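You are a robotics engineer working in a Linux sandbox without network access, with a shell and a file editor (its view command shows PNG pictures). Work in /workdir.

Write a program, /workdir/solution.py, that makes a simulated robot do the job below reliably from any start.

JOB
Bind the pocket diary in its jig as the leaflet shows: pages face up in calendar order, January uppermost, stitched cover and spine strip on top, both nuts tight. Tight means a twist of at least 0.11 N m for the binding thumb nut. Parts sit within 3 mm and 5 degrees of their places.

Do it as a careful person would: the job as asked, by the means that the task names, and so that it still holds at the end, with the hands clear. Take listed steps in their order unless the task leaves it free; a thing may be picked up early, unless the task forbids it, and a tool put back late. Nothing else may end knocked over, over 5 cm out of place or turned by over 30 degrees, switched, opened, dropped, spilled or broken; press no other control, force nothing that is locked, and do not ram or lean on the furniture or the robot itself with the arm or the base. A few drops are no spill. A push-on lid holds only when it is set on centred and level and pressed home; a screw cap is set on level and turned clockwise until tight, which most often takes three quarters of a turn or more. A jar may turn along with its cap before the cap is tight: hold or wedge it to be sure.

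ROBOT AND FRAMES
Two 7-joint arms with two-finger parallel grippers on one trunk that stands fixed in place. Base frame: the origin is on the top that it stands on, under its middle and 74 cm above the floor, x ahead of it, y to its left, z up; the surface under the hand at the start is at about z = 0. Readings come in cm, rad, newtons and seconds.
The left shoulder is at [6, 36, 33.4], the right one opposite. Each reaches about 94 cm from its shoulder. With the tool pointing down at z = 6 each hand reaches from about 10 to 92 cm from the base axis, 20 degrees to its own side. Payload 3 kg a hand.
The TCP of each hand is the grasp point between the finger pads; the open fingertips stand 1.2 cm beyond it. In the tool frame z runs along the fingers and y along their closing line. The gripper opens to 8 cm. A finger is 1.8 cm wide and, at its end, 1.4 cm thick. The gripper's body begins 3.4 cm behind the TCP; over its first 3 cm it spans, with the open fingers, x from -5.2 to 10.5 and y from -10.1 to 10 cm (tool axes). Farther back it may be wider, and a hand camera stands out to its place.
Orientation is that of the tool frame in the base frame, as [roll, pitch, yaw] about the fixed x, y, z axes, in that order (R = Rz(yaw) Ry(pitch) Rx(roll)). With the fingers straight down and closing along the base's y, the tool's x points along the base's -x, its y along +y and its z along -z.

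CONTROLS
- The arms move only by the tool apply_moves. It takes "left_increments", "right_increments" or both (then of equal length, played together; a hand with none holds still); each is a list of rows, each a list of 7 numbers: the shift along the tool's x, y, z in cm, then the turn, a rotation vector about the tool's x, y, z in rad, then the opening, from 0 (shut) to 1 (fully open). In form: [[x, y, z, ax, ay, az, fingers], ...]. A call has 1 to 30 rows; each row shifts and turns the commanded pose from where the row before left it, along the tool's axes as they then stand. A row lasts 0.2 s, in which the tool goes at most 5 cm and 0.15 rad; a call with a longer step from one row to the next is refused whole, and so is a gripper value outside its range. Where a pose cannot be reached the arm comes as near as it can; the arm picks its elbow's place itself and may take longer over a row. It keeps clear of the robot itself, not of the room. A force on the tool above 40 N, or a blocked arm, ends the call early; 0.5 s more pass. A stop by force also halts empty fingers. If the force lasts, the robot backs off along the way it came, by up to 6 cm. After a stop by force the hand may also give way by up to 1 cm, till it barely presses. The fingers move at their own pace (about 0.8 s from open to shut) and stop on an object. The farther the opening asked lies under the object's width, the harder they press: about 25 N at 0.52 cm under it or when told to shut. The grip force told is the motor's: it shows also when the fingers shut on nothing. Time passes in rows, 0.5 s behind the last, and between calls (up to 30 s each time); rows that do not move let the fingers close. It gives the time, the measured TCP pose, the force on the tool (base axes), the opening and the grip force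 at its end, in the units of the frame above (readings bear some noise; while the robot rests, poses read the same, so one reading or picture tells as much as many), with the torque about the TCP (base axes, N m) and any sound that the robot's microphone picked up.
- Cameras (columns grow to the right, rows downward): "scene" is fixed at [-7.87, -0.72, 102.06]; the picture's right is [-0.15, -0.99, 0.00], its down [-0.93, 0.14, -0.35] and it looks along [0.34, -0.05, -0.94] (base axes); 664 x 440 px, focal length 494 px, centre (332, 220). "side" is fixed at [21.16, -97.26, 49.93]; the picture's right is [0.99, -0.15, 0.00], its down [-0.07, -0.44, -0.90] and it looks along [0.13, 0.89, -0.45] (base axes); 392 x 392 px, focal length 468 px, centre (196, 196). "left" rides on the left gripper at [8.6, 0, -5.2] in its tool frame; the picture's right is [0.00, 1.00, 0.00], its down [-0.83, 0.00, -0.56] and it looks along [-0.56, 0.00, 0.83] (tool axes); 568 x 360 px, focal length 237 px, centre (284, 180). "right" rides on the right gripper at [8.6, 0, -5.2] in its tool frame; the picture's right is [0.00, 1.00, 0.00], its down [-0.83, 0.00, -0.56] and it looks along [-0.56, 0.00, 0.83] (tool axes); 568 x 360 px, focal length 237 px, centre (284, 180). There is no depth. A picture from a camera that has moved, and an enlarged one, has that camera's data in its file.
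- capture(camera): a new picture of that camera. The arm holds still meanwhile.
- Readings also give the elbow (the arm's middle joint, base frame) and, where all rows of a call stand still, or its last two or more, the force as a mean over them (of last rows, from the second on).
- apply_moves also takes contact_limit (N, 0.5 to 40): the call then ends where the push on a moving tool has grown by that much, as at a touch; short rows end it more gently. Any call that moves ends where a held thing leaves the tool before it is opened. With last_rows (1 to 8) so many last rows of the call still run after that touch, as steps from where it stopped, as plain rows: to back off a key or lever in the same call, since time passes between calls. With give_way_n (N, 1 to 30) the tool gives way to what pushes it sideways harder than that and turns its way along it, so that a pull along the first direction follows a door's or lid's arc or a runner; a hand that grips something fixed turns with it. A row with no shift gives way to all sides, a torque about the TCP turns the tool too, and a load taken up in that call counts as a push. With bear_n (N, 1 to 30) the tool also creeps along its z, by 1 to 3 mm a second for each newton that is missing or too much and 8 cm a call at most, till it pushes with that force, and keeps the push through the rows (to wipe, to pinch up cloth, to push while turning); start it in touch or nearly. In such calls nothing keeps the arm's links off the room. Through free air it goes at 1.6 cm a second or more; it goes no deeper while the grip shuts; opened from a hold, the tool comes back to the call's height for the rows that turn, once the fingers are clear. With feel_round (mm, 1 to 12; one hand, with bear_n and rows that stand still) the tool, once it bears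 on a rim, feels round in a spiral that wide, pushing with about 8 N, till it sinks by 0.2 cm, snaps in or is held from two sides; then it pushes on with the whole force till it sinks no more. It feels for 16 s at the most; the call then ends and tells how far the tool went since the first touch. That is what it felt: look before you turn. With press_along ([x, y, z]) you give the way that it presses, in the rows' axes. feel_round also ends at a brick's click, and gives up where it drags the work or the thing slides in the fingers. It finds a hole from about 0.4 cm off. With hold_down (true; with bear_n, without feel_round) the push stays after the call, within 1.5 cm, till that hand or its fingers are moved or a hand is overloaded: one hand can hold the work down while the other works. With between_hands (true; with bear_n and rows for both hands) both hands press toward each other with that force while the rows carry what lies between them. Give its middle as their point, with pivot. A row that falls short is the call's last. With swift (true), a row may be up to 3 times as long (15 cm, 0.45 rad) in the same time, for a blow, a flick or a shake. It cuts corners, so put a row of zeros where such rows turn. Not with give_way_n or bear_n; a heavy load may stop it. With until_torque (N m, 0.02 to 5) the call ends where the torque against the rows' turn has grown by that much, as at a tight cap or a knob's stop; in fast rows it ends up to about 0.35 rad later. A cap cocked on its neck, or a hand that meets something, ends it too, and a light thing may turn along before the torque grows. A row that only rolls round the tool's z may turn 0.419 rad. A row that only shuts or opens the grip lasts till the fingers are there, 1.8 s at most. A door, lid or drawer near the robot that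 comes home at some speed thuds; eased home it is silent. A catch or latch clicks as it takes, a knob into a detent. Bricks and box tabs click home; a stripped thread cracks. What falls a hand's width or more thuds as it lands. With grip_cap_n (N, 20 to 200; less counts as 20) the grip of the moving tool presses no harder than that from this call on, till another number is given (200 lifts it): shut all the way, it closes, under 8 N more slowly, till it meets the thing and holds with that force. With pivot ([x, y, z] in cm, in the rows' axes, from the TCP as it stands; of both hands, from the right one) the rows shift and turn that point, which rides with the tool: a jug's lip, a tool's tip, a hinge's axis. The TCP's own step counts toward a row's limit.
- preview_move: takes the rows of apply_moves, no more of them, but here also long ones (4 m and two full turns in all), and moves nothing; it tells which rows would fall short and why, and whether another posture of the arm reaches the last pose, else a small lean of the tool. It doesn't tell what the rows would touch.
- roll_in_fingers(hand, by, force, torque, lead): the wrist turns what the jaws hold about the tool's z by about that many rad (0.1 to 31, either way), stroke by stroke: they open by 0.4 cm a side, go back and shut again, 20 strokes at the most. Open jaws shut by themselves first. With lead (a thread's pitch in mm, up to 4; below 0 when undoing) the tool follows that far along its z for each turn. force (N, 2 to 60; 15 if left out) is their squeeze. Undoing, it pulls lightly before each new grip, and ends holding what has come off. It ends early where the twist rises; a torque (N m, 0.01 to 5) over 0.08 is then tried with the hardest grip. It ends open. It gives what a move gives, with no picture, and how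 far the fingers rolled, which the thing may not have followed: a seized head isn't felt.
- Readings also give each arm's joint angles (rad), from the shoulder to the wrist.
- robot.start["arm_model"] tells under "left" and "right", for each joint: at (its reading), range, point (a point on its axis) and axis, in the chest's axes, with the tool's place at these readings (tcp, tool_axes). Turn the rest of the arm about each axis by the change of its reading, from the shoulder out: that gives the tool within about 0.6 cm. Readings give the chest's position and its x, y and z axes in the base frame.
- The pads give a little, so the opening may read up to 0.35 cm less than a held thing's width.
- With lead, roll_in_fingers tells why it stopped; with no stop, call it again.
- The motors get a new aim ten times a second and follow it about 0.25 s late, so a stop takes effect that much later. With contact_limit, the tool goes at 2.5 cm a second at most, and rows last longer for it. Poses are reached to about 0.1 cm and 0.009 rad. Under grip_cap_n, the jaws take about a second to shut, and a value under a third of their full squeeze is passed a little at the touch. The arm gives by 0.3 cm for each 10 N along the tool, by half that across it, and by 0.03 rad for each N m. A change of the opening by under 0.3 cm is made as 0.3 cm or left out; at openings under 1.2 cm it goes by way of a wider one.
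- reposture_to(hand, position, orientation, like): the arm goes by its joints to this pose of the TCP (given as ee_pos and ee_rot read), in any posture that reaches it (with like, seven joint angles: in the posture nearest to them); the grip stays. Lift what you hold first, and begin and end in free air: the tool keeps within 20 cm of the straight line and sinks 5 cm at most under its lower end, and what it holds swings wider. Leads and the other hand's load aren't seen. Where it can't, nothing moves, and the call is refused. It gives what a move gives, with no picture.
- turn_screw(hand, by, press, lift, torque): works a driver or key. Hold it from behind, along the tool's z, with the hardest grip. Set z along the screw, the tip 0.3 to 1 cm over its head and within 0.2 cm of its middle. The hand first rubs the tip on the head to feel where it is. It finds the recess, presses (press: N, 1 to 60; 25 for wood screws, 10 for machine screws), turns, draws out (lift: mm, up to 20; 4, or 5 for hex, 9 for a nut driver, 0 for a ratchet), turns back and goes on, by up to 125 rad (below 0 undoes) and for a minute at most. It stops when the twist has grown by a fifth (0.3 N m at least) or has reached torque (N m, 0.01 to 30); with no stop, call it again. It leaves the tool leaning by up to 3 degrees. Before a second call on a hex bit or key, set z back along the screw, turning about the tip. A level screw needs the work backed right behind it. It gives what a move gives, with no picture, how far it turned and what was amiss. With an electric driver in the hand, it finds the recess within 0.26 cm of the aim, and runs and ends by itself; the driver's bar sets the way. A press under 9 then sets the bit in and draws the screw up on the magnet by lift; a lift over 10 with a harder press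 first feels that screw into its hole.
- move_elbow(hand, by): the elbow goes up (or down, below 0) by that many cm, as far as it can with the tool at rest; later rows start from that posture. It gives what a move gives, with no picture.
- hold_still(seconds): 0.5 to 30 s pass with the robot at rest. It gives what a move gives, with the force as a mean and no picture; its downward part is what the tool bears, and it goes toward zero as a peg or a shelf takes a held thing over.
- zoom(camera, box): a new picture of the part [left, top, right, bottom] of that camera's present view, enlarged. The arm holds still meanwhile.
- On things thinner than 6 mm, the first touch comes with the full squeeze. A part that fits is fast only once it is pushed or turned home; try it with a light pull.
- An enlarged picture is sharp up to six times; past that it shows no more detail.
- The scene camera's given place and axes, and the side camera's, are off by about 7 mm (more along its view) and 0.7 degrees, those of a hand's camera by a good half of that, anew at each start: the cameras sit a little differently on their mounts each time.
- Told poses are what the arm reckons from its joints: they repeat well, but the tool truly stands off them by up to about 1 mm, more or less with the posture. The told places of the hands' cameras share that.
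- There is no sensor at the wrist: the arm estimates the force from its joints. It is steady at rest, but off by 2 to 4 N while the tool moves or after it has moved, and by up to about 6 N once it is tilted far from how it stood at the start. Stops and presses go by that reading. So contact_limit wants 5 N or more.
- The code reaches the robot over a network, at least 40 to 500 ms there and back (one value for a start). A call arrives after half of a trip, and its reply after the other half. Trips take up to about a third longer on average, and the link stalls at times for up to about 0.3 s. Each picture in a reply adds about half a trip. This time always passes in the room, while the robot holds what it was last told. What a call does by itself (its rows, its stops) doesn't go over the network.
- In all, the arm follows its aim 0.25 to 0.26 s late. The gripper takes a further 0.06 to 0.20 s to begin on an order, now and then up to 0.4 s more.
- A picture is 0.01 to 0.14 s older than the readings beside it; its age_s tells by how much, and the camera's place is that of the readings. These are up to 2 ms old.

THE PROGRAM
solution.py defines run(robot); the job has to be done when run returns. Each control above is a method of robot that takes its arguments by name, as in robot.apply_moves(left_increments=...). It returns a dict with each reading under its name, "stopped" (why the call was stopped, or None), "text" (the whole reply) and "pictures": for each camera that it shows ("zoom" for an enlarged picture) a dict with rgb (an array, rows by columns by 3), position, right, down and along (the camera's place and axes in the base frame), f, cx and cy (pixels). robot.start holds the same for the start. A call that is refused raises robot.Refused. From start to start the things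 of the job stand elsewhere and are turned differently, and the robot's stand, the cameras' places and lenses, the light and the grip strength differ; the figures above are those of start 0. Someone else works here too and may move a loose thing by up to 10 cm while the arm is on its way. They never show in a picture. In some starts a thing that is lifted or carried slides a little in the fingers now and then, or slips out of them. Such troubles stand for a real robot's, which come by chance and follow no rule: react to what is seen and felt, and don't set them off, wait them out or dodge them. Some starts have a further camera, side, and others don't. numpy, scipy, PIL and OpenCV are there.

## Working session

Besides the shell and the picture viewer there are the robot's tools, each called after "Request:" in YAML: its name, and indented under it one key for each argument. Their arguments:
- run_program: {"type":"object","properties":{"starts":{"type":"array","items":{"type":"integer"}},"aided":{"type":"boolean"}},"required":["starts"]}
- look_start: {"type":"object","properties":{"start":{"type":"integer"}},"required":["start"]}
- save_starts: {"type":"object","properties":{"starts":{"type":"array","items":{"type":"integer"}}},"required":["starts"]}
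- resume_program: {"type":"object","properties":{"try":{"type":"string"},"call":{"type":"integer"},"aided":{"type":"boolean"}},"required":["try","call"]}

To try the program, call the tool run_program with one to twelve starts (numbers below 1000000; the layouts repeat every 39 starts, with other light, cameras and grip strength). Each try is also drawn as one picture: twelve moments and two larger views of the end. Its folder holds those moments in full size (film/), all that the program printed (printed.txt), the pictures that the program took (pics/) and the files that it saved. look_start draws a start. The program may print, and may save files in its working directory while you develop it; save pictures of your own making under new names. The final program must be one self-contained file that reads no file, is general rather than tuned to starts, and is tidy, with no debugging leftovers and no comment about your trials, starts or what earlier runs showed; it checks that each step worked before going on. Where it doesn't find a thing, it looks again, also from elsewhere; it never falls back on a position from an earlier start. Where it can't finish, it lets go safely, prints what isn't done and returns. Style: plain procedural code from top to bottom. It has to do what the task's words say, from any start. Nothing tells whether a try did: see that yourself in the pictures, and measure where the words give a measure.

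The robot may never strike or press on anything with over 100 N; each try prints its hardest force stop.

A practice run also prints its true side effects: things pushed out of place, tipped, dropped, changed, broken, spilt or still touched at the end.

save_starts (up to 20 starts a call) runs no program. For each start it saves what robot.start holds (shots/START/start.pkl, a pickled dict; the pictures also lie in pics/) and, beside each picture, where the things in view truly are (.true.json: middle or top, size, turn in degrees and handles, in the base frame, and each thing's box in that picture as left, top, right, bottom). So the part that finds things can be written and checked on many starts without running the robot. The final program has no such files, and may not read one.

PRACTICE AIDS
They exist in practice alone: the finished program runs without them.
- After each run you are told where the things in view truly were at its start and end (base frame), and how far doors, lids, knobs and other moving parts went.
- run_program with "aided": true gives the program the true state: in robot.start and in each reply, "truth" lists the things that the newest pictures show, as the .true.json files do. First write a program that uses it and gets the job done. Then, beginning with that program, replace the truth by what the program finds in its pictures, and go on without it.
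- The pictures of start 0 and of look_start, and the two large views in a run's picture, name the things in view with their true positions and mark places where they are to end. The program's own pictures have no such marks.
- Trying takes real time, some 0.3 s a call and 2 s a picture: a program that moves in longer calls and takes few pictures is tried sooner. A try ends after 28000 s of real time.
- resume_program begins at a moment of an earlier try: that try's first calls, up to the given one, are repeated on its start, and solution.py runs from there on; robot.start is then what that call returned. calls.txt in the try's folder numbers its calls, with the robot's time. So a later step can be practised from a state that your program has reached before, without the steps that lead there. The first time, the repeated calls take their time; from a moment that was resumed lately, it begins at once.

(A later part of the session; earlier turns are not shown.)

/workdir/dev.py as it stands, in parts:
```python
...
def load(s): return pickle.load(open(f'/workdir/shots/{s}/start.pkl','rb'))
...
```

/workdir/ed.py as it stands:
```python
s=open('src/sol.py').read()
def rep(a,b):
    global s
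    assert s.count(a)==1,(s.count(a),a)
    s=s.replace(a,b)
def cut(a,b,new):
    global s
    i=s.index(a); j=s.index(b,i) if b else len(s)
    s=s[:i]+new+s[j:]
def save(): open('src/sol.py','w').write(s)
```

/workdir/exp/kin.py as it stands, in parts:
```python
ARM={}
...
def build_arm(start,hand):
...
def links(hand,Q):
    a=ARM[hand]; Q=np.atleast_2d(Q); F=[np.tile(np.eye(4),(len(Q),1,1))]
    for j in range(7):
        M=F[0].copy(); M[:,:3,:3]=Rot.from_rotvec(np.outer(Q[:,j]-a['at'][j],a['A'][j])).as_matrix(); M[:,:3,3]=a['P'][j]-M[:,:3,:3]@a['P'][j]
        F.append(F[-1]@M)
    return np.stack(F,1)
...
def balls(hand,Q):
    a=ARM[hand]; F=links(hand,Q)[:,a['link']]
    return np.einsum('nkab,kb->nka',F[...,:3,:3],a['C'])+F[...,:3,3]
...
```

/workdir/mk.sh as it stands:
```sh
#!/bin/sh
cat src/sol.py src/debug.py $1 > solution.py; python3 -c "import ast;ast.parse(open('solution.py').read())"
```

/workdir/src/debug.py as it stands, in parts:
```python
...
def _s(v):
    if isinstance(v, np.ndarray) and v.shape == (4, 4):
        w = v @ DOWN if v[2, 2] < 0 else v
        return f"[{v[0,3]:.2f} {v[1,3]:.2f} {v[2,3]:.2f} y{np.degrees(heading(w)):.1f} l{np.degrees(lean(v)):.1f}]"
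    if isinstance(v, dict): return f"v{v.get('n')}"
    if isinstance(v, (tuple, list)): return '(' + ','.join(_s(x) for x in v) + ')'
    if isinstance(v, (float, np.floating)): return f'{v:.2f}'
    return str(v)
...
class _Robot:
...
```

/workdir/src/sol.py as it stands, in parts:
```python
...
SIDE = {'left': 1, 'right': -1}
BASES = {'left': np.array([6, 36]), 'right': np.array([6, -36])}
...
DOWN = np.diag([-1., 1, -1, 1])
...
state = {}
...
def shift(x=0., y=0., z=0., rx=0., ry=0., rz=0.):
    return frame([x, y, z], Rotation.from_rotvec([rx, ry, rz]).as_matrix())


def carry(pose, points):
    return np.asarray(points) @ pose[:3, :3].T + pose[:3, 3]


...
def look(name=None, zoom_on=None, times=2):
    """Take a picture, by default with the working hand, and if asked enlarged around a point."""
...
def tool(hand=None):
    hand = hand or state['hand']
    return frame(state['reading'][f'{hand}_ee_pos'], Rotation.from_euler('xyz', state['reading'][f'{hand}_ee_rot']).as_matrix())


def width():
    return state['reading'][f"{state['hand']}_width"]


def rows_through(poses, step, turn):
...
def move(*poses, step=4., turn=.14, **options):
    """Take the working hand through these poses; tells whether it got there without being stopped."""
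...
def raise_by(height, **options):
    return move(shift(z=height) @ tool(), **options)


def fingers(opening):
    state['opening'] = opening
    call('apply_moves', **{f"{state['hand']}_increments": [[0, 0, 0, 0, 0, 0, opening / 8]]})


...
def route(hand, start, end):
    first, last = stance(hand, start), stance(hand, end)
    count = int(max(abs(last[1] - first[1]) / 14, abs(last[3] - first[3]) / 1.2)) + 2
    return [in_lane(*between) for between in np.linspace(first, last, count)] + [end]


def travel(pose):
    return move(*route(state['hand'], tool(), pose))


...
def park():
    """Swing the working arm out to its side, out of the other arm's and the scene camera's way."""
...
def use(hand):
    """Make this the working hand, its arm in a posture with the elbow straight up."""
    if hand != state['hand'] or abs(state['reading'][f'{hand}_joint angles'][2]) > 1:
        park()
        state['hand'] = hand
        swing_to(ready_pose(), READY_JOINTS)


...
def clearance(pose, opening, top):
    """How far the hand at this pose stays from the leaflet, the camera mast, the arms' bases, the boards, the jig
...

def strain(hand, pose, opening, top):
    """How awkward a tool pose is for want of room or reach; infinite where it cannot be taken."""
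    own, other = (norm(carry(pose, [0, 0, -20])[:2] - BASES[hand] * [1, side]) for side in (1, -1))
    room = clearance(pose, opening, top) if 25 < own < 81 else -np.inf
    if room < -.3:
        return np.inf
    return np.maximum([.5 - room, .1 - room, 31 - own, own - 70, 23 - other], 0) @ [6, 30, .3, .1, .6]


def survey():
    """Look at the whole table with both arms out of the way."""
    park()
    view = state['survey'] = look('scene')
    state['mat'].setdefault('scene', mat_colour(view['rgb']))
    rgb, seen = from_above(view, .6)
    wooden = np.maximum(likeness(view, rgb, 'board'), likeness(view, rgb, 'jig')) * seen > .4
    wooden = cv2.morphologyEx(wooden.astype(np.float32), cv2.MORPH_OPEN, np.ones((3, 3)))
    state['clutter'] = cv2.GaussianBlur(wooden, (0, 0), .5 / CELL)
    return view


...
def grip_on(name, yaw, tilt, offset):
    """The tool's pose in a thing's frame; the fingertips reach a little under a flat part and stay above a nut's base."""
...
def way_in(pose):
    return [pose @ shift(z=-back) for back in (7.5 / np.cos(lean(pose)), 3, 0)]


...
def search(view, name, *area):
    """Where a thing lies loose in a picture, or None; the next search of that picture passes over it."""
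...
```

```bash
cd /workdir && python3 - <<'EOF'
import json, numpy as np
L=json.load(open('layouts.json'))
print(L['6'] if len(str(L['6']))<2500 else str(L['6'])[:2500])
EOF
cat exp/kin.py; cat dev.py
```

```text
{'jig': [[30.1, 0.0], 0], 'things': [['back cover', [44.4, 14.8, 4.1], -87.0], ['purple page block', [18.4, -23.0, 2.2], -91.0], ['orange page block', [30.2, 23.2, 2.2], -87.0], ['blue page block', [32.4, -14.2, 2.2], -91.0], ['yellow page block', [30.6, 14.2, 2.2], -87.0], ['green page block', [32.2, -23.2, 2.2], -91.0], ['pink page block', [44.0, 23.9, 2.2], -87.0], ['stitched front cover', [18.6, -14.0, 2.2], -91.0], ['spine strip', [36.6, -33.0, 1.8], -90.0], ['binding thumb nut', [16.9, -33.8, 0.6], -76.0], ['binding thumb nut', [45.4, 0.9, 0.6], 28.0]]}
ARM={}
def frame(p,R=np.eye(3)):
    T=np.eye(4); T[:3,:3]=R; T[:3,3]=p; return T
def build_arm(start,hand):
    m=start['arm_model'][hand]
    P=np.array(m['point'])+start['chest position']; A=np.array(m['axis']); A/=np.linalg.norm(A,axis=1)[:,None]
    tool=frame(np.array(m['tcp'])+start['chest position'],Rot.from_matrix(np.array(m['tool_axes']).T).as_matrix())
    sh,el,wr=P[1],P[3],P[4]; up=(P[2]-sh)/np.linalg.norm(P[2]-sh); fore=A[4]*np.sign(A[4]@(wr-el)); foot=sh*[1,1,0]
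    balls=[(0,foot+[0,0,4],7.5),(0,foot+[-7,0,4],9)]+[(0,foot+[0,0,z],6.2) for z in(13,20,27)]
    balls+=[(1,sh+k*A[1],6.3) for k in(-6.5,0,6.5)]+[(2,sh+k*up,6) for k in(10,17,24)]
    balls+=[(3,el+k*A[3],6) for k in(-5.5,0,5.5)]+[(4,wr-k*fore,6) for k in(33,26,19)]
    balls+=[(5,wr-11*fore+k*A[5],4.5) for k in(-4.5,4.5)]+[(5,wr+k*A[5],5.2) for k in(-5,5)]
    balls+=[(7,(tool@[x,y,z,1])[:3],r) for x,y,z,r in[(0,0,-26,4.6),(0,0,-20,4.8),(0,0,-14,4.6),(0,-7,-6.5,3.6),(0,0,-6.5,3.6),(0,7,-6.5,3.6),(8.3,0,-5.8,2.5),(0,0,-1,2)]]
    ARM[hand]=dict(at=np.array(m['at']),lim=np.array(m['range']).T,P=P,A=A,tool=tool,link=np.array([b[0] for b in balls]),C=np.array([b[1] for b in balls]),r=np.array([b[2] for b in balls]))
def links(hand,Q):
    a=ARM[hand]; Q=np.atleast_2d(Q); F=[np.tile(np.eye(4),(len(Q),1,1))]
    for j in range(7):
        M=F[0].copy(); M[:,:3,:3]=Rot.from_rotvec(np.outer(Q[:,j]-a['at'][j],a['A'][j])).as_matrix(); M[:,:3,3]=a['P'][j]-M[:,:3,:3]@a['P'][j]
        F.append(F[-1]@M)
    return np.stack(F,1)
def ik(hand,T,Q,steps=40):
    a=ARM[hand]; Q=np.array(Q,float); lo,hi=a['lim']
    for _ in range(steps):
        F=links(hand,Q); tool=F[:,7]@a['tool']
        e=np.c_[T[...,:3,3]-tool[:,:3,3],12.5*np.cross(tool[:,:3,:3],T[...,:3,:3],axis=-2).sum(-1)]
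        ax=np.einsum('njab,jb->nja',F[:,:7,:3,:3],a['A']); pt=np.einsum('njab,jb->nja',F[:,:7,:3,:3],a['P'])+F[:,:7,:3,3]
        J=np.concatenate([np.cross(ax,tool[:,None,:3,3]-pt),25*ax],2)
        for _ in range(2):
            dq=(J@np.linalg.solve(J.transpose(0,2,1)@J+2*np.eye(6),e[...,None]))[...,0]
            J=J*~(((Q<=lo+.021)&(dq<0))|((Q>=hi-.021)&(dq>0)))[...,None]
        Q=np.clip(Q+dq/np.maximum(1,np.abs(dq).max(1,keepdims=True)/.5),lo+.02,hi-.02)
    return Q,(np.linalg.norm(e,axis=1)<.1)&(np.abs(tool-T).max((1,2))<.2)
def balls(hand,Q):
    a=ARM[hand]; F=links(hand,Q)[:,a['link']]
    return np.einsum('nkab,kb->nka',F[...,:3,:3],a['C'])+F[...,:3,3]
MAST=np.array([[0,0,3,5],[0,0,8,4]]+[[x,0,12,3] for x in(4.5,0,-5,-10)]+[[-.18*(z-12),0,z,2.5] for z in range(16,100,5)])
def clearance(hand,Q,other_q):
    a=ARM[hand]; C=balls(hand,Q); oh='left' if hand=='right' else 'right'
    def gap(X,r,Y,s): return (np.linalg.norm(X[:,:,None]-Y[...,None,:,:],axis=-1)-r[:,None]-s).min((1,2))
    far=a['link']>=5; near=a['link']<=2; mv=a['link']>=2
    return np.minimum.reduce([gap(C[:,far],a['r'][far],C[:,near],a['r'][near]),gap(C[:,mv],a['r'][mv],balls(oh,other_q)[0],ARM[oh]['r']),gap(C[:,mv],a['r'][mv],MAST[:,:3],MAST[:,3])])
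def postures(hand,T,other_q,n=150):
    lo,hi=ARM[hand]['lim']; Q,ok=ik(hand,T,np.random.default_rng(0).uniform(lo,hi,(n,7)))
    Q=Q[ok]
    if not len(Q): return Q,np.array([]),np.array([])
    return Q,clearance(hand,Q,other_q),np.minimum(Q-lo,hi-Q).min(1)
import json,glob,pickle,numpy as np,cv2
from PIL import Image
def load(s): return pickle.load(open(f'/workdir/shots/{s}/start.pkl','rb'))
def truth(s):
    T={}
    for f in glob.glob(f'/workdir/shots/{s}/pics/*.true.json'):
        for t in json.load(open(f))['things']:
            T[(t['name'],tuple(t['centre']))]=t
    return list(T.values())
def pic(path):
    d=json.load(open(path.replace('.png','.json')))
    for k in ('position','right','down','along'): d[k]=np.array(d[k])
    d['rgb']=np.array(Image.open(path).convert('RGB')); return d
def proj(p,X):
    d=np.atleast_2d(X)-p['position']; z=d@p['along']
    return np.stack([p['cx']+p['f']*(d@p['right'])/z,p['cy']+p['f']*(d@p['down'])/z],-1)
def sheet(ims,out,cols):
    h=max(i.shape[0] for i in ims);w=max(i.shape[1] for i in ims)
    rows=(len(ims)+cols-1)//cols
    W=np.zeros((rows*h,cols*w,3),np.uint8)
    for k,i in enumerate(ims): W[(k//cols)*h:(k//cols)*h+i.shape[0],(k%cols)*w:(k%cols)*w+i.shape[1]]=i
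    Image.fromarray(W).save(out)
```

```bash
cd /workdir && python3 - <<'EOF'
import json, numpy as np
L=json.load(open('layouts.json'))
rows=[]
for k,v in L.items():
    for n,c,y in v['things']:
        if 'nut' in n:
            r=min(np.hypot(c[0]-6,c[1]+36),np.hypot(c[0]-6,c[1]-36))
            rows.append((round(r,1),k,c, v['jig'][0]))
for r in sorted(rows)[:18]: print(r)
print(len(rows))
EOF
cat > exp/t9.py <<'EOF'

def run(robot):
    robot = _Robot(robot)
    state.update(robot=robot, reading=robot.start, hand=None, load=None, opening=3, mat={}, wide={}, seat=np.eye(4), top=6,
                 mount=dict.fromkeys(['scene', *SIDE], np.eye(4)))
    for hand in SIDE:
        state['hand'] = hand
        park()
    print('parked', state['reading']['right_joint angles'])
    use('left')
    for xy in [(11.1, -24.5), (16.9, -33.8)]:
        pose = shift(*xy)
        print(xy)
        for tilt in (15, 28, 40, 50, -20, -28):
            out = []
            for yaw in ((30, 60, 90, 105, 120, 135, 150, 165) if tilt > 0 else (210, 240, 270, 285, 300, 315, 330, 345)):
                grip = grip_on('nut', np.radians(yaw), np.radians(tilt), 0)
                way = way_in(pose @ grip)
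                rows = rows_through([tool(), *route('left', tool(), way[0]), *way[1:]], 100, 3)
                t = robot.preview_move(left_increments=rows)['text']
                if 'every row is in reach' in t: out.append(f'{yaw}:OK')
                else:
                    import re
                    m = re.search(r'row (\d+)', t)
                    out.append(f"{yaw}:r{int(m[1]) - len(rows)}{'B' if 'body' in t else ''}{'O' if 'other arm' in t else ''}{'J' if 'joint' in t else ''}{'+' if 'another posture of the arm reaches' in t else ''}")
                    last = t
            print(tilt, *out)
        print(last[:700])
EOF
./mk.sh exp/t9.py
```

```text
(np.float64(11.1), '6', [16.9, -33.8, 0.6], [30.1, 0.0])
(np.float64(12.6), '31', [11.1, -24.5, 0.6], [31.9, -5.6])
(np.float64(13.0), '14', [11.2, -24.1, 0.6], [28.4, 0.9])
(np.float64(13.3), '4', [9.4, -23.1, 0.6], [31.5, 5.5])
(np.float64(13.4), '20', [6.2, -22.6, 0.6], [31.2, 4.6])
(np.float64(15.0), '23', [2.4, -21.4, 0.6], [26.6, 0.7])
(np.float64(15.4), '12', [16.6, -24.8, 0.6], [31.1, 3.5])
(np.float64(15.7), '25', [8.8, -20.6, 0.6], [31.1, 6.2])
(np.float64(15.8), '2', [21.8, -36.8, 0.6], [29.2, -3.9])
(np.float64(16.1), '18', [20.1, -28.3, 0.6], [31.9, 10.6])
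(np.float64(16.3), '10', [22.3, -35.5, 0.6], [31.9, -2.9])
(np.float64(16.4), '13', [4.7, -19.7, 0.6], [31.9, -4.5])
(np.float64(16.5), '14', [8.7, -19.7, 0.6], [28.4, 0.9])
(np.float64(17.5), '3', [19.5, -24.8, 0.6], [32.1, 15.4])
(np.float64(17.9), '8', [23.7, -33.6, 0.6], [31.0, 5.2])
(np.float64(18.0), '11', [21.6, -27.0, 0.6], [32.5, 5.0])
(np.float64(18.5), '28', [14.0, -52.7, 0.6], [32.6, -25.4])
(np.float64(18.9), '3', [15.8, 19.8, 0.6], [32.1, 15.4])
78
```

Request:
run_program:
  starts: [70]
  aided: true

```text
start 70: the program ran to its end; ended at 36 s after 101 calls; force stops 0; side effects: none; picture: runs/045_start70/film.png
truly, at the start (base frame, cm): back cover middle [35.1, 11.8, 4.1], turned -80.0 degrees; purple page block middle [24.7, -27.1, 2.2], turned -88.0 degrees; orange page block middle [19.9, 18.4, 2.2], turned -80.0 degrees; blue page block middle [38.1, -17.5, 2.2], turned -88.0 degrees; yellow page block middle [21.5, 9.6, 2.2], turned -80.0 degrees; green page block middle [38.5, -26.5, 2.2], turned -88.0 degrees; pink page block middle [33.5, 20.8, 2.2], turned -80.0 degrees; stitched front cover middle [24.3, -18.2, 2.2], turned -88.0 degrees; spine strip middle [33.5, -42.5, 1.8], turned -91.0 degrees; binding thumb nut middle [11.1, -24.5, 0.6], turned -63.0 degrees; binding thumb nut middle [28.0, -34.1, 0.6], turned -18.0 degrees; leaflet middle [57.6, 1.9, 13.3], turned -92.0 degrees; gathering board middle [27.5, 15.1, 1.0], turned -80.0 degrees; gathering board middle [31.4, -22.4, 1.0], turned -88.0 degrees; strip rest middle [28.5, -42.4, 0.8], turned -91.0 degrees; cotton reel middle [67.6, -55.0, 2.8], turned -90.0 degrees
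truly, at the end (base frame, cm): back cover middle [35.1, 11.8, 4.1], turned -80.0 degrees; purple page block middle [24.7, -27.1, 2.2], turned -88.0 degrees; orange page block middle [19.9, 18.4, 2.2], turned -80.0 degrees; blue page block middle [38.1, -17.5, 2.2], turned -88.0 degrees; yellow page block middle [21.5, 9.6, 2.2], turned -80.0 degrees; green page block middle [38.5, -26.5, 2.2], turned -88.0 degrees; pink page block middle [33.5, 20.8, 2.2], turned -80.0 degrees; stitched front cover middle [24.3, -18.2, 2.2], turned -88.0 degrees; spine strip middle [33.5, -42.5, 1.8], turned -91.0 degrees; binding thumb nut middle [11.1, -24.5, 0.6], turned -63.0 degrees; binding thumb nut middle [28.0, -34.1, 0.6], turned -18.0 degrees; gathering board middle [27.5, 15.1, 1.0], turned -80.0 degrees; leaflet middle [57.6, 1.9, 13.3], turned -92.0 degrees
parked [0.698, 0.227, -2.335, 2.194, 0.182, 1.115, -0.178]
(11.1, -24.5)
15 30:r-1B 60:r-2O 90:r-2O 105:r-1B 120:r-2B 135:r-2B 150:r-2B 165:r-2B
28 30:r-1B 60:r-1B 90:r-1B 105:r-1B 120:r-1B 135:r-2B 150:r-2B 165:r-2B
40 30:r0B 60:r0B 90:r0B 105:r0B 120:r-2B 135:r-1B 150:r-2B 165:r-2B
50 30:r0B 60:OK 90:OK 105:r0B 120:r-2B 135:r-2B 150:r-2B 165:r-2B
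-20 210:r-1B 240:r-1B 270:r-1B 285:r-2B 300:r-2B 315:r-2B 330:r-2B 345:r-2B
-28 210:r0B 240:r0B 270:r-1O 285:r-2B 300:r-2B 315:r-2B 330:r-2B 345:r-2B
left hand would fall short: row 7, 8, 9 (row 7: the arm would meet the robot's body; short by 15.7 cm and 0.0 rad; no clear posture reaches the last pose from here)
(16.9, -33.8)
15 30:r-2O 60:r-2B 90:r-2B 105:r-2B 120:r-2B 135:r-2B 150:r-2O 165:r-2O
28 30:r-1B 60:r-1B 90:r-2B 105:r-2B 120:r-2B 135:r-2B 150:r-2B 165:r-2O
40 30:r-1B 60:r-3J 90:r-2B 105:r-2B 120:r-2B 135:r-2B 150:r-2B 165:r-2O
50 30:r0B 60:r-3J 90:r-1B 105:r-1B 120:r-2B 135:r-2B 150:r-2B 165:r-2B
-20 210:r-2B 240:r-2B 270:r-2B 285:r-2B 300:r-2B 315:r-2B 330:r-2B 345:r-2B
-28 210:r-1B 240:r-1B 270:r-2B 285:r-2B 300:r-2B 315:r-2B 330:r-2B 345:r-2B
left hand would fall short: row 7, 8, 9 (row 7: the arm would meet the robot's body; short by 15.6 cm and 0.0 rad; no clear posture reaches the last pose from here)
```

```bash
cd /workdir && cat > /tmp/k.py <<'EOF'
from dev import *
from scipy.spatial.transform import Rotation as Rot
exec(open('exp/kin.py').read())
np.set_printoptions(precision=2, suppress=True, linewidth=200)
d=load(31)
for h in('left','right'): build_arm(d,h)
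print(ARM['left']['lim'])
q=[-0.05,1.64,1.1,2.14,-2.79,0.38,-2.09]
B=balls('left',q)[0]
for l,b,r in zip(ARM['left']['link'],B,ARM['left']['r']): print(l,b,r)
EOF
PYTHONPATH=. python3 /tmp/k.py
cat > exp/t9.py <<'EOF'

def run(robot):
    import re
    robot = _Robot(robot)
    state.update(robot=robot, reading=robot.start, hand=None, load=None, opening=3, mat={}, wide={}, seat=np.eye(4), top=6,
                 mount=dict.fromkeys(['scene', *SIDE], np.eye(4)))
    for hand in SIDE:
        state['hand'] = hand
        park()
    for hand in ('right', 'left'):
      use(hand)
      for xy, az in [((11.1, -24.5), 66), ((16.9, -33.8), 11)]:
        pose = shift(*xy)
        print(hand, xy)
        for tilt in ((48, 54, 58, 65) if hand == 'right' else (54, 58, -28, -32)):
            out = []
            for dy in (-30, -15, 0, 15, 30):
                yaw = az + dy + 180 * (tilt < 0)
                grip = grip_on('nut', np.radians(yaw), np.radians(tilt), 0)
                way = way_in(pose @ grip)
                rows = rows_through([tool(), *route(hand, tool(), way[0]), *way[1:]], 100, 3)
                t = robot.preview_move(**{hand + '_increments': rows})['text']
                if 'every row is in reach' in t: out.append(f'{yaw}:OK')
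                else:
                    m = re.search(r'row (\d+)', t)
                    s = re.search(r'short by ([\d.]+)', t)
                    out.append(f"{yaw}:r{int(m[1]) - len(rows)}{'B' if 'body' in t else ''}{'O' if 'other arm' in t else ''}{'J' if 'joint' in t else ''}{s and s[1]}{'' if 'no clear posture' in t else '+'}")
            print(tilt, round(grip[2, 3], 2), *out)
EOF
./mk.sh exp/t9.py
```

```text
Traceback (most recent call last):
  File "/tmp/k.py", line 1, in <module>
    from dev import *
  File "/workdir/dev.py", line 1, in <module>
    import json,glob,pickle,numpy as np,cv2
ModuleNotFoundError: No module named 'cv2'
```

Request:
run_program:
  starts: [70]
  aided: true

```text
start 70: the program ran to its end; ended at 44 s after 88 calls; force stops 0; side effects: none; picture: runs/046_start70/film.png
truly, at the start (base frame, cm): back cover middle [35.1, 11.8, 4.1], turned -80.0 degrees; purple page block middle [24.7, -27.1, 2.2], turned -88.0 degrees; orange page block middle [19.9, 18.4, 2.2], turned -80.0 degrees; blue page block middle [38.1, -17.5, 2.2], turned -88.0 degrees; yellow page block middle [21.5, 9.6, 2.2], turned -80.0 degrees; green page block middle [38.5, -26.5, 2.2], turned -88.0 degrees; pink page block middle [33.5, 20.8, 2.2], turned -80.0 degrees; stitched front cover middle [24.3, -18.2, 2.2], turned -88.0 degrees; spine strip middle [33.5, -42.5, 1.8], turned -91.0 degrees; binding thumb nut middle [11.1, -24.5, 0.6], turned -63.0 degrees; binding thumb nut middle [28.0, -34.1, 0.6], turned -18.0 degrees; leaflet middle [57.6, 1.9, 13.3], turned -92.0 degrees; gathering board middle [27.5, 15.1, 1.0], turned -80.0 degrees; gathering board middle [31.4, -22.4, 1.0], turned -88.0 degrees; strip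 rest middle [28.5, -42.4, 0.8], turned -91.0 degrees; cotton reel middle [67.6, -55.0, 2.8], turned -90.0 degrees
truly, at the end (base frame, cm): back cover middle [35.1, 11.8, 4.1], turned -80.0 degrees; purple page block middle [24.7, -27.1, 2.2], turned -88.0 degrees; orange page block middle [19.9, 18.4, 2.2], turned -80.0 degrees; blue page block middle [38.1, -17.5, 2.2], turned -88.0 degrees; yellow page block middle [21.5, 9.6, 2.2], turned -80.0 degrees; green page block middle [38.5, -26.5, 2.2], turned -88.0 degrees; pink page block middle [33.5, 20.8, 2.2], turned -80.0 degrees; stitched front cover middle [24.3, -18.2, 2.2], turned -88.0 degrees; spine strip middle [33.5, -42.5, 1.8], turned -91.0 degrees; binding thumb nut middle [11.1, -24.5, 0.6], turned -63.0 degrees; binding thumb nut middle [28.0, -34.1, 0.6], turned -18.0 degrees; gathering board middle [27.5, 15.1, 1.0], turned -80.0 degrees; leaflet middle [57.6, 1.9, 13.3], turned -92.0 degrees
right (11.1, -24.5)
48 1.67 36:r0B1.0 51:r0B0.9 66:r0B0.5 81:r0B0.7 96:r0B1.0
54 1.63 36:OK 51:OK 66:OK 81:OK 96:OK
58 2.09 36:OK 51:OK 66:OK 81:OK 96:OK
65 2.89 36:OK 51:OK 66:OK 81:OK 96:r-2B3.1+
right (16.9, -33.8)
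48 1.67 -19:r0B2.9 -4:r0B2.4 11:r0B2.3 26:r0B2.6 41:r0B3.0
54 1.63 -19:r0B1.1 -4:r0B0.9 11:r0B0.6 26:r0B1.0 41:r0B1.4
58 2.09 -19:OK -4:OK 11:OK 26:OK 41:r0B0.4
65 2.89 -19:r0B1.4 -4:r0B0.5 11:OK 26:r0B0.9 41:r0B1.8
left (11.1, -24.5)
54 1.63 36:OK 51:OK 66:OK 81:OK 96:r-1J4.1
58 2.09 36:OK 51:OK 66:OK 81:OK 96:r-2J7.0
-28 1.68 216:r0B1.5 231:r0B1.0 246:OK 261:r0B0.9 276:r0B1.5
-32 1.69 216:r0B0.5 231:OK 246:OK 261:OK 276:r0B0.4
left (16.9, -33.8)
54 1.63 -19:r-311.4 -4:r-36.5 11:r0B0.5 26:r0B0.7 41:r0B1.1
58 2.09 -19:r-312.6 -4:r-37.1+ 11:r-30.6+ 26:OK 41:r0B1.9
-28 1.68 161:r-33.1 176:r-30.9 191:r0B3.0 206:r-1B0.7 221:r-1B1.5
-32 1.69 161:r-33.9 176:r-31.5 191:r0B1.7 206:r0B2.4 221:r0B3.1
```

```bash
cd /workdir && cat > t18.py <<'EOF'
from dev import *
import re
from scipy.spatial.transform import Rotation as Rot
exec(open('exp/kin.py').read())
np.set_printoptions(precision=2, suppress=True, linewidth=200)
d=load(31)
for h in('left','right'): build_arm(d,h)
print(ARM['left']['lim'])
rows=[]
for f in sorted(glob.glob('runs/0[34]*/log.txt')):
    for l in open(f):
        m=re.search(r'fingers \S+ -> .*\[(\S+) (\S+) (\S+) y(\S+) l(\S+)\] q \[(.*)\]',l)
        if not m: continue
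        p=np.array(m.groups()[:3],float); q=np.array(m[6].split(),float)
        for h in ('left','right'):
            T=links(h,q)[0,7]@ARM[h]['tool']
            if np.linalg.norm(T[:3,3]-p)<1.5:
                out=p[:2]-[6,36 if h=='left' else -36]; r=np.linalg.norm(out)
                B=balls(h,q)[0]; k=(ARM[h]['link']>=3)&(ARM[h]['link']<=5)
                rows.append((round(T[:2,2]@out/r,2),round((B[k,2]-ARM[h]['r'][k]).min(),1),f[5:-8],h,p,m[4],m[5],q))
print(len(rows))
seen=set()
for r in sorted(rows,key=lambda r:-r[0]):
    if (r[2][4:],r[0]) in seen: continue
    seen.add((r[2][4:],r[0])); print(*r)
    if len(seen)>14: break
print()
seen=set()
for r in sorted(rows,key=lambda r:r[1]):
    if (r[2][4:],r[0]) in seen: continue
    seen.add((r[2][4:],r[0])); print(*r)
    if len(seen)>14: break
q=[-0.05,1.64,1.1,2.14,-2.79,0.38,-2.09]
B=balls('left',q)[0]
for l,b,r in zip(ARM['left']['link'],B,ARM['left']['r']):
    if l in (3,4,5): print(l,b,r)
EOF
python3 t18.py
```

```text
[[-2.86 -1.73 -2.86  0.1  -2.86 -0.58 -3.65]
 [ 2.86  1.73  2.86  3.04  2.86  3.12  2.08]]
3224
0.79 2.9 044_start70 left [ 11.99 -20.71   4.58] 75.6 57.7 [-0.05  1.64  1.1   2.14 -2.79  0.38 -2.09]
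0.73 15.7 034_start26 right [ 49.6  -41.77   1.52] 148.3 53.1 [ 0.24  0.47 -0.22  2.56 -2.55  0.77  0.02]
0.69 15.2 034_start26 right [ 49.62 -35.76   1.44] 150.1 52.8 [ 0.12  0.46  0.02  2.57 -2.42  0.84 -0.1 ]
0.6 8.6 044_start67 right [ 47.87 -16.18   1.65] -135.3 40.0 [-0.94  1.08  0.95  2.39 -2.73  0.38 -1.66]
0.45 9.9 035_start14 left [ 11.26 -23.82   1.67] -104.7 28.5 [ 1.1   0.75  0.33  2.22 -0.12 -0.24 -0.42]
0.45 10.0 044_start43 left [  9.53 -22.95   1.69] -104.6 28.0 [ 1.11  0.74  0.38  2.25  0.14 -0.26 -0.62]
0.41 11.1 043_start20 left [  6.28 -22.54   1.62] -120.4 28.0 [ 1.    0.77  0.58  2.23  0.43 -0.17 -1.18]
0.37 10.0 035_start14 left [ 40.18 -39.79   1.59] -104.4 28.2 [ 0.78  1.36  0.58  0.98 -0.29  0.56 -0.76]
0.35 13.1 035_start21 left [ 29.28 -43.65   2.09] -67.1 20.1 [ 1.    1.31  0.5   0.97 -0.77  0.65  0.45]
0.34 13.1 035_start21 left [ 29.32 -43.59   2.13] -68.0 20.0 [ 1.04  1.28  0.41  0.99 -0.65  0.62  0.39]
0.33 13.5 035_start21 left [ 28.96 -42.71   3.13] -64.5 19.9 [ 1.    1.24  0.46  1.08 -0.76  0.63  0.53]
0.33 12.8 044_start42 left [ 19.44 -24.55   1.64] -91.2 20.0 [ 0.99  0.75  0.26  2.06 -0.65  0.04  0.21]
0.33 14.3 044_start62 left [  2.38 -21.34   1.64] -74.0 19.9 [ 0.91  0.79  0.64  2.09 -1.62  0.45  1.55]
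0.31 10.8 044_start43 left [ 48.07 -25.7    1.67] -104.8 27.9 [ 0.45  1.1   0.58  1.52 -0.18  0.38 -0.99]
0.3 12.7 044_start42 left [ 32.01 -25.93   1.73] -91.8 19.8 [ 0.66  0.9   0.46  1.85 -0.62  0.22 -0.1 ]

0.79 2.9 044_start70 left [ 11.99 -20.71   4.58] 75.6 57.7 [-0.05  1.64  1.1   2.14 -2.79  0.38 -2.09]
0.6 8.6 044_start67 right [ 47.87 -16.18   1.65] -135.3 40.0 [-0.94  1.08  0.95  2.39 -2.73  0.38 -1.66]
0.45 9.9 035_start14 left [ 11.26 -23.82   1.67] -104.7 28.5 [ 1.1   0.75  0.33  2.22 -0.12 -0.24 -0.42]
0.37 10.0 035_start14 left [ 40.18 -39.79   1.59] -104.4 28.2 [ 0.78  1.36  0.58  0.98 -0.29  0.56 -0.76]
0.45 10.0 044_start43 left [  9.53 -22.95   1.69] -104.6 28.0 [ 1.11  0.74  0.38  2.25  0.14 -0.26 -0.62]
0.31 10.8 044_start43 left [ 48.07 -25.7    1.67] -104.8 27.9 [ 0.45  1.1   0.58  1.52 -0.18  0.38 -0.99]
0.41 11.1 043_start20 left [  6.28 -22.54   1.62] -120.4 28.0 [ 1.    0.77  0.58  2.23  0.43 -0.17 -1.18]
0.25 11.2 043_start41 left [ 21.85 -36.72   1.69] 45.1 28.0 [0.93 1.06 0.47 1.49 0.12 0.47 1.82]
0.25 11.5 043_start10 left [ 22.52 -35.33   1.63] 44.9 28.2 [0.89 1.03 0.48 1.55 0.13 0.45 1.79]
0.19 12.0 044_start64 left [ 32.16 -37.94   1.68] 42.3 27.7 [0.92 1.19 0.37 1.14 0.19 0.73 1.65]
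-0.23 12.5 035_start30 left [ 9.03 -1.84  2.1 ] -11.4 57.7 [0.47 0.7  0.64 2.37 0.46 0.92 0.51]
0.19 12.5 043_start8 left [ 35.99 -35.84   1.72] -120.9 19.3 [ 0.61  1.32  0.8   1.2  -0.68  0.74 -0.77]
0.33 12.5 044_start62 left [ 33.88 -41.82   1.76] -74.4 19.5 [ 0.83  1.39  0.72  0.97 -0.95  0.71  0.27]
0.21 12.6 043_start20 left [ 44.02 -19.86   1.63] -119.8 28.0 [ 0.46  0.91  0.5   1.77  0.23  0.41 -1.54]
0.24 12.7 043_start8 left [ 23.77 -33.46   1.6 ] -120.6 19.7 [ 0.62  1.15  0.76  1.58 -0.8   0.52 -0.47]
3 [38.05 27.74 32.37] 6.0
3 [37.59 30.21 27.48] 6.0
3 [37.12 32.69 22.59] 6.0
4 [41.73 22.39 23.14] 6.0
4 [38.05 16.95 20.73] 6.0
4 [34.37 11.5  18.32] 6.0
5 [28.49  7.86 12.28] 4.5
5 [31.83  2.7  18.86] 4.5
5 [22.52 -0.41  8.14] 5.2
5 [26.23 -6.15 15.44] 5.2
```

```bash
cd /workdir && python3 - <<'EOF'
import json,glob
for f in glob.glob('shots/6/pics/*.true.json'):
    for t in json.load(open(f))['things']:
        if 'rest' in t['name'] or 'nut' in t['name'] or 'board' in t['name']: print(f[-20:],t)
from PIL import Image
im=Image.open('shots/6/pics/000_scene.png'); im.resize((1328,880),Image.LANCZOS).save('view/a.png')
EOF
ls runs | grep -E "start(6|45)$"; grep -h "strip rest" runs/*_start7/printed.txt | head -2; python3 - <<'EOF'
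import json,glob
for f in glob.glob('/workdir/shots/31/pics/*.true.json'):
    for t in json.load(open(f))['things']:
        if 'rest' in t['name']: print(t)
EOF
```

```text
s/000_side.true.json {'name': 'binding thumb nut', 'centre': [16.9, -33.8, 0.6], 'size': [1.8, 1.8, 1.2], 'yaw': -76.0, 'tilt': 0, 'foot_top_z': [0.0, 1.3], 'box': [83, 343, 98, 358]}
s/000_side.true.json {'name': 'binding thumb nut', 'centre': [45.4, 0.9, 0.6], 'size': [1.8, 1.8, 1.2], 'yaw': 28.0, 'tilt': 0, 'foot_top_z': [0.0, 1.3], 'box': [201, 211, 210, 219]}
s/000_side.true.json {'name': 'gathering board', 'centre': [37.3, 19.0, 1.0], 'size': [17.0, 25.0, 2.0], 'yaw': -87.0, 'tilt': 0, 'foot_top_z': [0.0, 2.0], 'box': [90, 177, 209, 214]}
/000_scene.true.json {'name': 'binding thumb nut', 'centre': [16.9, -33.8, 0.6], 'size': [1.8, 1.8, 1.2], 'yaw': -76.0, 'tilt': 0, 'foot_top_z': [0.0, 1.3], 'box': [290, 94, 297, 102]}
/000_scene.true.json {'name': 'binding thumb nut', 'centre': [45.4, 0.9, 0.6], 'size': [1.8, 1.8, 1.2], 'yaw': 28.0, 'tilt': 0, 'foot_top_z': [0.0, 1.3], 'box': [259, 272, 266, 280]}
/000_scene.true.json {'name': 'gathering board', 'centre': [37.3, 19.0, 1.0], 'size': [17.0, 25.0, 2.0], 'yaw': -87.0, 'tilt': 0, 'foot_top_z': [0.0, 2.0], 'box': [266, 266, 393, 385]}
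/000_right.true.json {'name': 'binding thumb nut', 'centre': [16.9, -33.8, 0.6], 'size': [1.8, 1.8, 1.2], 'yaw': -76.0, 'tilt': 0, 'foot_top_z': [0.0, 1.3]}
/000_right.true.json {'name': 'binding thumb nut', 'centre': [45.4, 0.9, 0.6], 'size': [1.8, 1.8, 1.2], 'yaw': 28.0, 'tilt': 0, 'foot_top_z': [0.0, 1.3]}
/000_right.true.json {'name': 'gathering board', 'centre': [37.3, 19.0, 1.0], 'size': [17.0, 25.0, 2.0], 'yaw': -87.0, 'tilt': 0, 'foot_top_z': [0.0, 2.0]}
s/000_left.true.json {'name': 'binding thumb nut', 'centre': [16.9, -33.8, 0.6], 'size': [1.8, 1.8, 1.2], 'yaw': -76.0, 'tilt': 0, 'foot_top_z': [0.0, 1.3]}
s/000_left.true.json {'name': 'binding thumb nut', 'centre': [45.4, 0.9, 0.6], 'size': [1.8, 1.8, 1.2], 'yaw': 28.0, 'tilt': 0, 'foot_top_z': [0.0, 1.3]}
s/000_left.true.json {'name': 'gathering board', 'centre': [37.3, 19.0, 1.0], 'size': [17.0, 25.0, 2.0], 'yaw': -87.0, 'tilt': 0, 'foot_top_z': [0.0, 2.0], 'box': [82, 0, 197, 59]}
021_start6
026_start6
027_start6
{'name': 'strip rest', 'centre': [28.5, -42.4, 0.8], 'size': [6.0, 22.0, 1.6], 'yaw': -91.0, 'tilt': 0, 'foot_top_z': [0.0, 1.6], 'box': [64, 148, 156, 174]}
{'name': 'strip rest', 'centre': [28.5, -42.4, 0.8], 'size': [6.0, 22.0, 1.6], 'yaw': -91.0, 'tilt': 0, 'foot_top_z': [0.0, 1.6], 'box': [444, 171, 483, 247]}
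{'name': 'strip rest', 'centre': [28.5, -42.4, 0.8], 'size': [6.0, 22.0, 1.6], 'yaw': -91.0, 'tilt': 0, 'foot_top_z': [0.0, 1.6]}
{'name': 'strip rest', 'centre': [28.5, -42.4, 0.8], 'size': [6.0, 22.0, 1.6], 'yaw': -91.0, 'tilt': 0, 'foot_top_z': [0.0, 1.6]}
```

View /workdir/view/a.png

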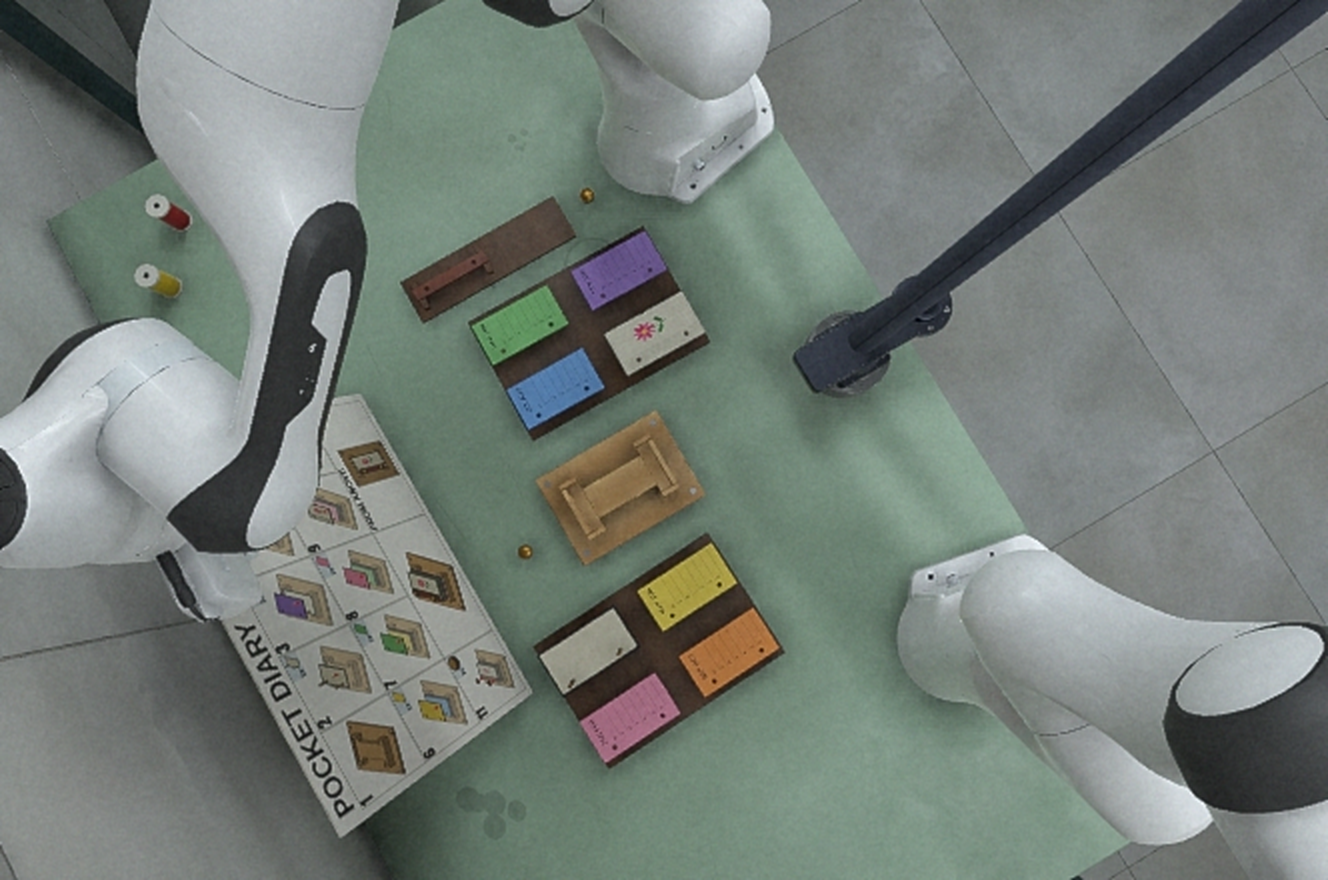

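```bash
cd /workdir && cat > /tmp/e.py <<'EOF'
exec(open('ed.py').read())
cut('def strain(hand, pose, opening, top):', 'def survey():', '''def strain(hand, pose, opening, top):
    """How awkward a tool pose is for want of room or reach; infinite where it cannot be taken.
    Fingers that point away from the arm's base bring the wrist down to the table."""
    own, other = (norm(carry(pose, [0, 0, -20])[:2] - BASES[hand] * [1, side]) for side in (1, -1))
    outward = pose[:2, 2] @ (pose[:2, 3] - BASES[hand]) / norm(pose[:2, 3] - BASES[hand])
    room = clearance(pose, opening, top) if 25 < own < 81 and outward < .6 else -np.inf
    if room < -.3:
        return np.inf
    return np.maximum([.5 - room, .1 - room, 31 - own, own - 70, 23 - other, outward - .5], 0) @ [6, 30, .3, .1, .6, 20]


''')
save()
EOF
python3 /tmp/e.py
cat > exp/t9.py <<'EOF'

def run(robot):
    import re
    robot = _Robot(robot)
    state.update(robot=robot, reading=robot.start, hand=None, load=None, opening=3, mat={}, wide={}, seat=np.eye(4), top=6,
                 mount=dict.fromkeys(['scene', *SIDE], np.eye(4)))
    for hand in SIDE:
        state['hand'] = hand
        park()
    hand = 'right'
    use(hand)
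    def nut():
        return [(t['centre'], t['tilt']) for t in robot.capture(camera='right')['truth'] if 'nut' in t['name'] and t['centre'][0] < 31]
    pose = shift(16.9, -33.8)
    def at(yaw, tilt, h, back): return pose @ shift(rz=np.radians(yaw)) @ shift(back, 0, h, ry=np.radians(tilt)) @ DOWN
    travel(shift(z=4) @ at(5, 55, 2.3, 3))
    print(nut())
    for yaw in (11, -10, -35):
      for tilt in (52, 54, 56, 58):
        out = []
        for h in (2.0, 2.4):
            p = at(yaw, tilt, h, -.6)
            t = robot.preview_move(right_increments=rows_through([tool(), p @ shift(z=-3), p], 100, 3))['text']
            s = re.search(r'short by ([\d.]+)', t)
            out.append(f"h{h}:{s and s[1]}")
        print(yaw, tilt, *out)
    for yaw, tilt, back in [(5, 54, .8), (5, 56, .45)]:
        p = at(yaw, tilt, 3.2, back)
        move(shift(z=2) @ p @ shift(z=-2), p, step=1)
        move(shift(z=-1.6) @ p, step=.15, contact_limit=5)
        print(yaw, tilt, _s(tool()), state['reading']['stopped'], state['reading']['right_force'])
        raise_by(.05)
        look()
        fingers(0)
        print(width(), nut())
        raise_by(.6)
        print(width(), nut())
        raise_by(-.55)
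        fingers(3)
        raise_by(2)
        print(nut())
EOF
./mk.sh exp/t9.py
```

```text
(no output)
```

Request:
run_program:
  starts: [6]
  aided: true

```text
start 6: the program ran to its end; ended at 75 s after 55 calls; force stops 0; side effects: none; picture: runs/047_start6/film.png
truly, at the start (base frame, cm): back cover middle [44.4, 14.8, 4.1], turned -87.0 degrees; purple page block middle [18.4, -23.0, 2.2], turned -91.0 degrees; orange page block middle [30.2, 23.2, 2.2], turned -87.0 degrees; blue page block middle [32.4, -14.2, 2.2], turned -91.0 degrees; yellow page block middle [30.6, 14.2, 2.2], turned -87.0 degrees; green page block middle [32.2, -23.2, 2.2], turned -91.0 degrees; pink page block middle [44.0, 23.9, 2.2], turned -87.0 degrees; stitched front cover middle [18.6, -14.0, 2.2], turned -91.0 degrees; spine strip middle [36.6, -33.0, 1.8], turned -90.0 degrees; binding thumb nut middle [16.9, -33.8, 0.6], turned -76.0 degrees; binding thumb nut middle [45.4, 0.9, 0.6], turned 28.0 degrees; leaflet middle [62.7, -5.0, 13.3], turned -89.0 degrees; gathering board middle [37.3, 19.0, 1.0], turned -87.0 degrees; cotton reel middle [67.6, -50.0, 2.8], turned -90.0 degrees
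truly, at the end (base frame, cm): back cover middle [44.4, 14.8, 4.1], turned -87.0 degrees; purple page block middle [18.4, -23.0, 2.2], turned -91.0 degrees; orange page block middle [30.2, 23.2, 2.2], turned -87.0 degrees; blue page block middle [32.4, -14.2, 2.2], turned -91.0 degrees; yellow page block middle [30.6, 14.2, 2.2], turned -87.0 degrees; green page block middle [32.2, -23.2, 2.2], turned -91.0 degrees; pink page block middle [44.0, 23.9, 2.2], turned -87.0 degrees; stitched front cover middle [18.6, -14.0, 2.2], turned -91.0 degrees; spine strip middle [36.6, -33.0, 1.8], turned -90.0 degrees; binding thumb nut middle [13.0, -41.2, 0.6], turned -77.0 degrees; binding thumb nut middle [45.4, 0.9, 0.6], turned 28.0 degrees; strip rest middle [31.6, -33.0, 0.8], turned -90.0 degrees; gathering board middle [25.4, -18.6, 1.0], turned -91.0 degrees
[([13.0, -41.2, 0.6], 0)]
11 52 h2.0:2.4 h2.4:2.4
11 54 h2.0:1.9 h2.4:1.9
11 56 h2.0:1.4 h2.4:1.4
11 58 h2.0:0.9 h2.4:1.4
-10 52 h2.0:2.8 h2.4:2.8
-10 54 h2.0:2.3 h2.4:2.4
-10 56 h2.0:2.1 h2.4:2.3
-10 58 h2.0:1.3 h2.4:2.3
-35 52 h2.0:0.8 h2.4:0.7
-35 54 h2.0:0.8 h2.4:0.7
-35 56 h2.0:0.7 h2.4:0.7
-35 58 h2.0:0.7 h2.4:0.6
5 54 [17.77 -33.68 2.81 y4.7 l54.1] None [0.2, 0.5, 4.8]
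0.0 [([13.0, -41.2, 0.6], 0)]
0.0 [([13.0, -41.2, 0.6], 0)]
[([13.0, -41.2, 0.6], 0)]
5 56 [17.57 -33.68 3.67 y5.2 l56.1] None [0.5, 0.7, 3.8]
0.0 [([13.0, -41.2, 0.6], 0)]
0.0 [([13.0, -41.2, 0.6], 0)]
[([13.0, -41.2, 0.6], 0)]
```

```bash
cd /workdir && cut -c1-330 runs/047_start6/log.txt | tail -22; ls runs/047_start6/pics; for r in 021 026 027; do tail -3 runs/${r}_start6/printed.txt | cut -c1-200; done
```

```text
48s c36   fingers 0 -> 0.0 19.5 [17.77 -33.68 2.81 y4.7 l54.1] q [-0.11  0.32  0.2   2.89 -0.05  0.89  0.08]
48s c38     ! apply_moves  right hand out of reach, approached as far as the arm can: row 1 (row 1: the arm would meet the robot's body; short by 0.5 cm and 0.0 rad) [17.77, -33.69, 2.91] F [1.1, 0.3, 3.3] w 0.0 q [-0.11, 0.318, 0.201, 2.889, -0.052, 0.888, 0.082]
54s c41   fingers 3 -> 3.0 0.0 [17.76 -33.71 2.36 y4.8 l54.1] q [-0.04  0.34  0.14  2.88 -0.02  0.87  0.06]
56s c44     ! apply_moves  right hand out of reach, approached as far as the arm can: row 7 (row 7: the arm would meet the robot's body; short by 0.5 cm and 0.0 rad) [17.56, -33.68, 3.67] F [0.3, 0.2, 3.8] w 3.0 q [-0.527, 0.363, 0.529, 2.873, -0.232, 0.963, 0.218]
67s c48   fingers 0 -> 0.0 19.9 [17.57 -33.69 3.75 y5.2 l56.1] q [-0.53  0.36  0.53  2.88 -0.23  0.96  0.21]
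72s c53   fingers 3 -> 3.0 0.0 [17.56 -33.71 3.81 y5.2 l56.1] q [-0.53  0.35  0.53  2.88 -0.23  0.97  0.21]
000_left.json
000_left.png
000_right.json
000_right.png
000_scene.json
000_scene.png
000_side.json
000_side.png
010_right.json
010_right.png
042_right.json
042_right.png
044_right.json
044_right.png
047_right.json
047_right.png
052_right.json
052_right.png
057_right.json
057_right.png
059_right.json
059_right.png
062_right.json
062_right.png
066_right.json
066_right.png
460s c261    pick nut [17.00 -34.00 0.00 y0.0 l0.0]
Not finished: no hand reaches the nut.
real 724 {'n': 96, 't0': 1798125551, 'depth': 0, 'calls': 261, 'apply_moves': 136, 't_apply_moves': 445, 'reposture_to': 10, 't_reposture_to': 56, 'capture': 96, 't_capture': 172, 'preview_move': 19, 
r -12 -90:20B -60:17.8B -30:18.747 0:2147 30:17.4B 60:18.4B 90:20B
r -20 -90:20B -60:17.14 -30:16.647 0:18.647 30:18.2B 60:17.74 90:2134
right hand would fall short: row 6, 7 (row 6: joint 3, 4 at its end (1 is at the shoulder); short by 1.1 cm and 0.0 rad; no clear posture reaches the last pose from here)
-20 -20.1 [39.91 45.91  1.47] corner 1.44 [0.26, -0.41, 0.27] stopped in row 16 (l
-26 -26.0 [39.68 46.08  1.5 ] corner 1.47 [0.45, -0.32, 0.36] stopped in row 17 (l
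-32 -31.6 [39.65 46.1   1.52] corner 1.49 [0.47, -0.07, 0.17] stopped in row 18 (l
```

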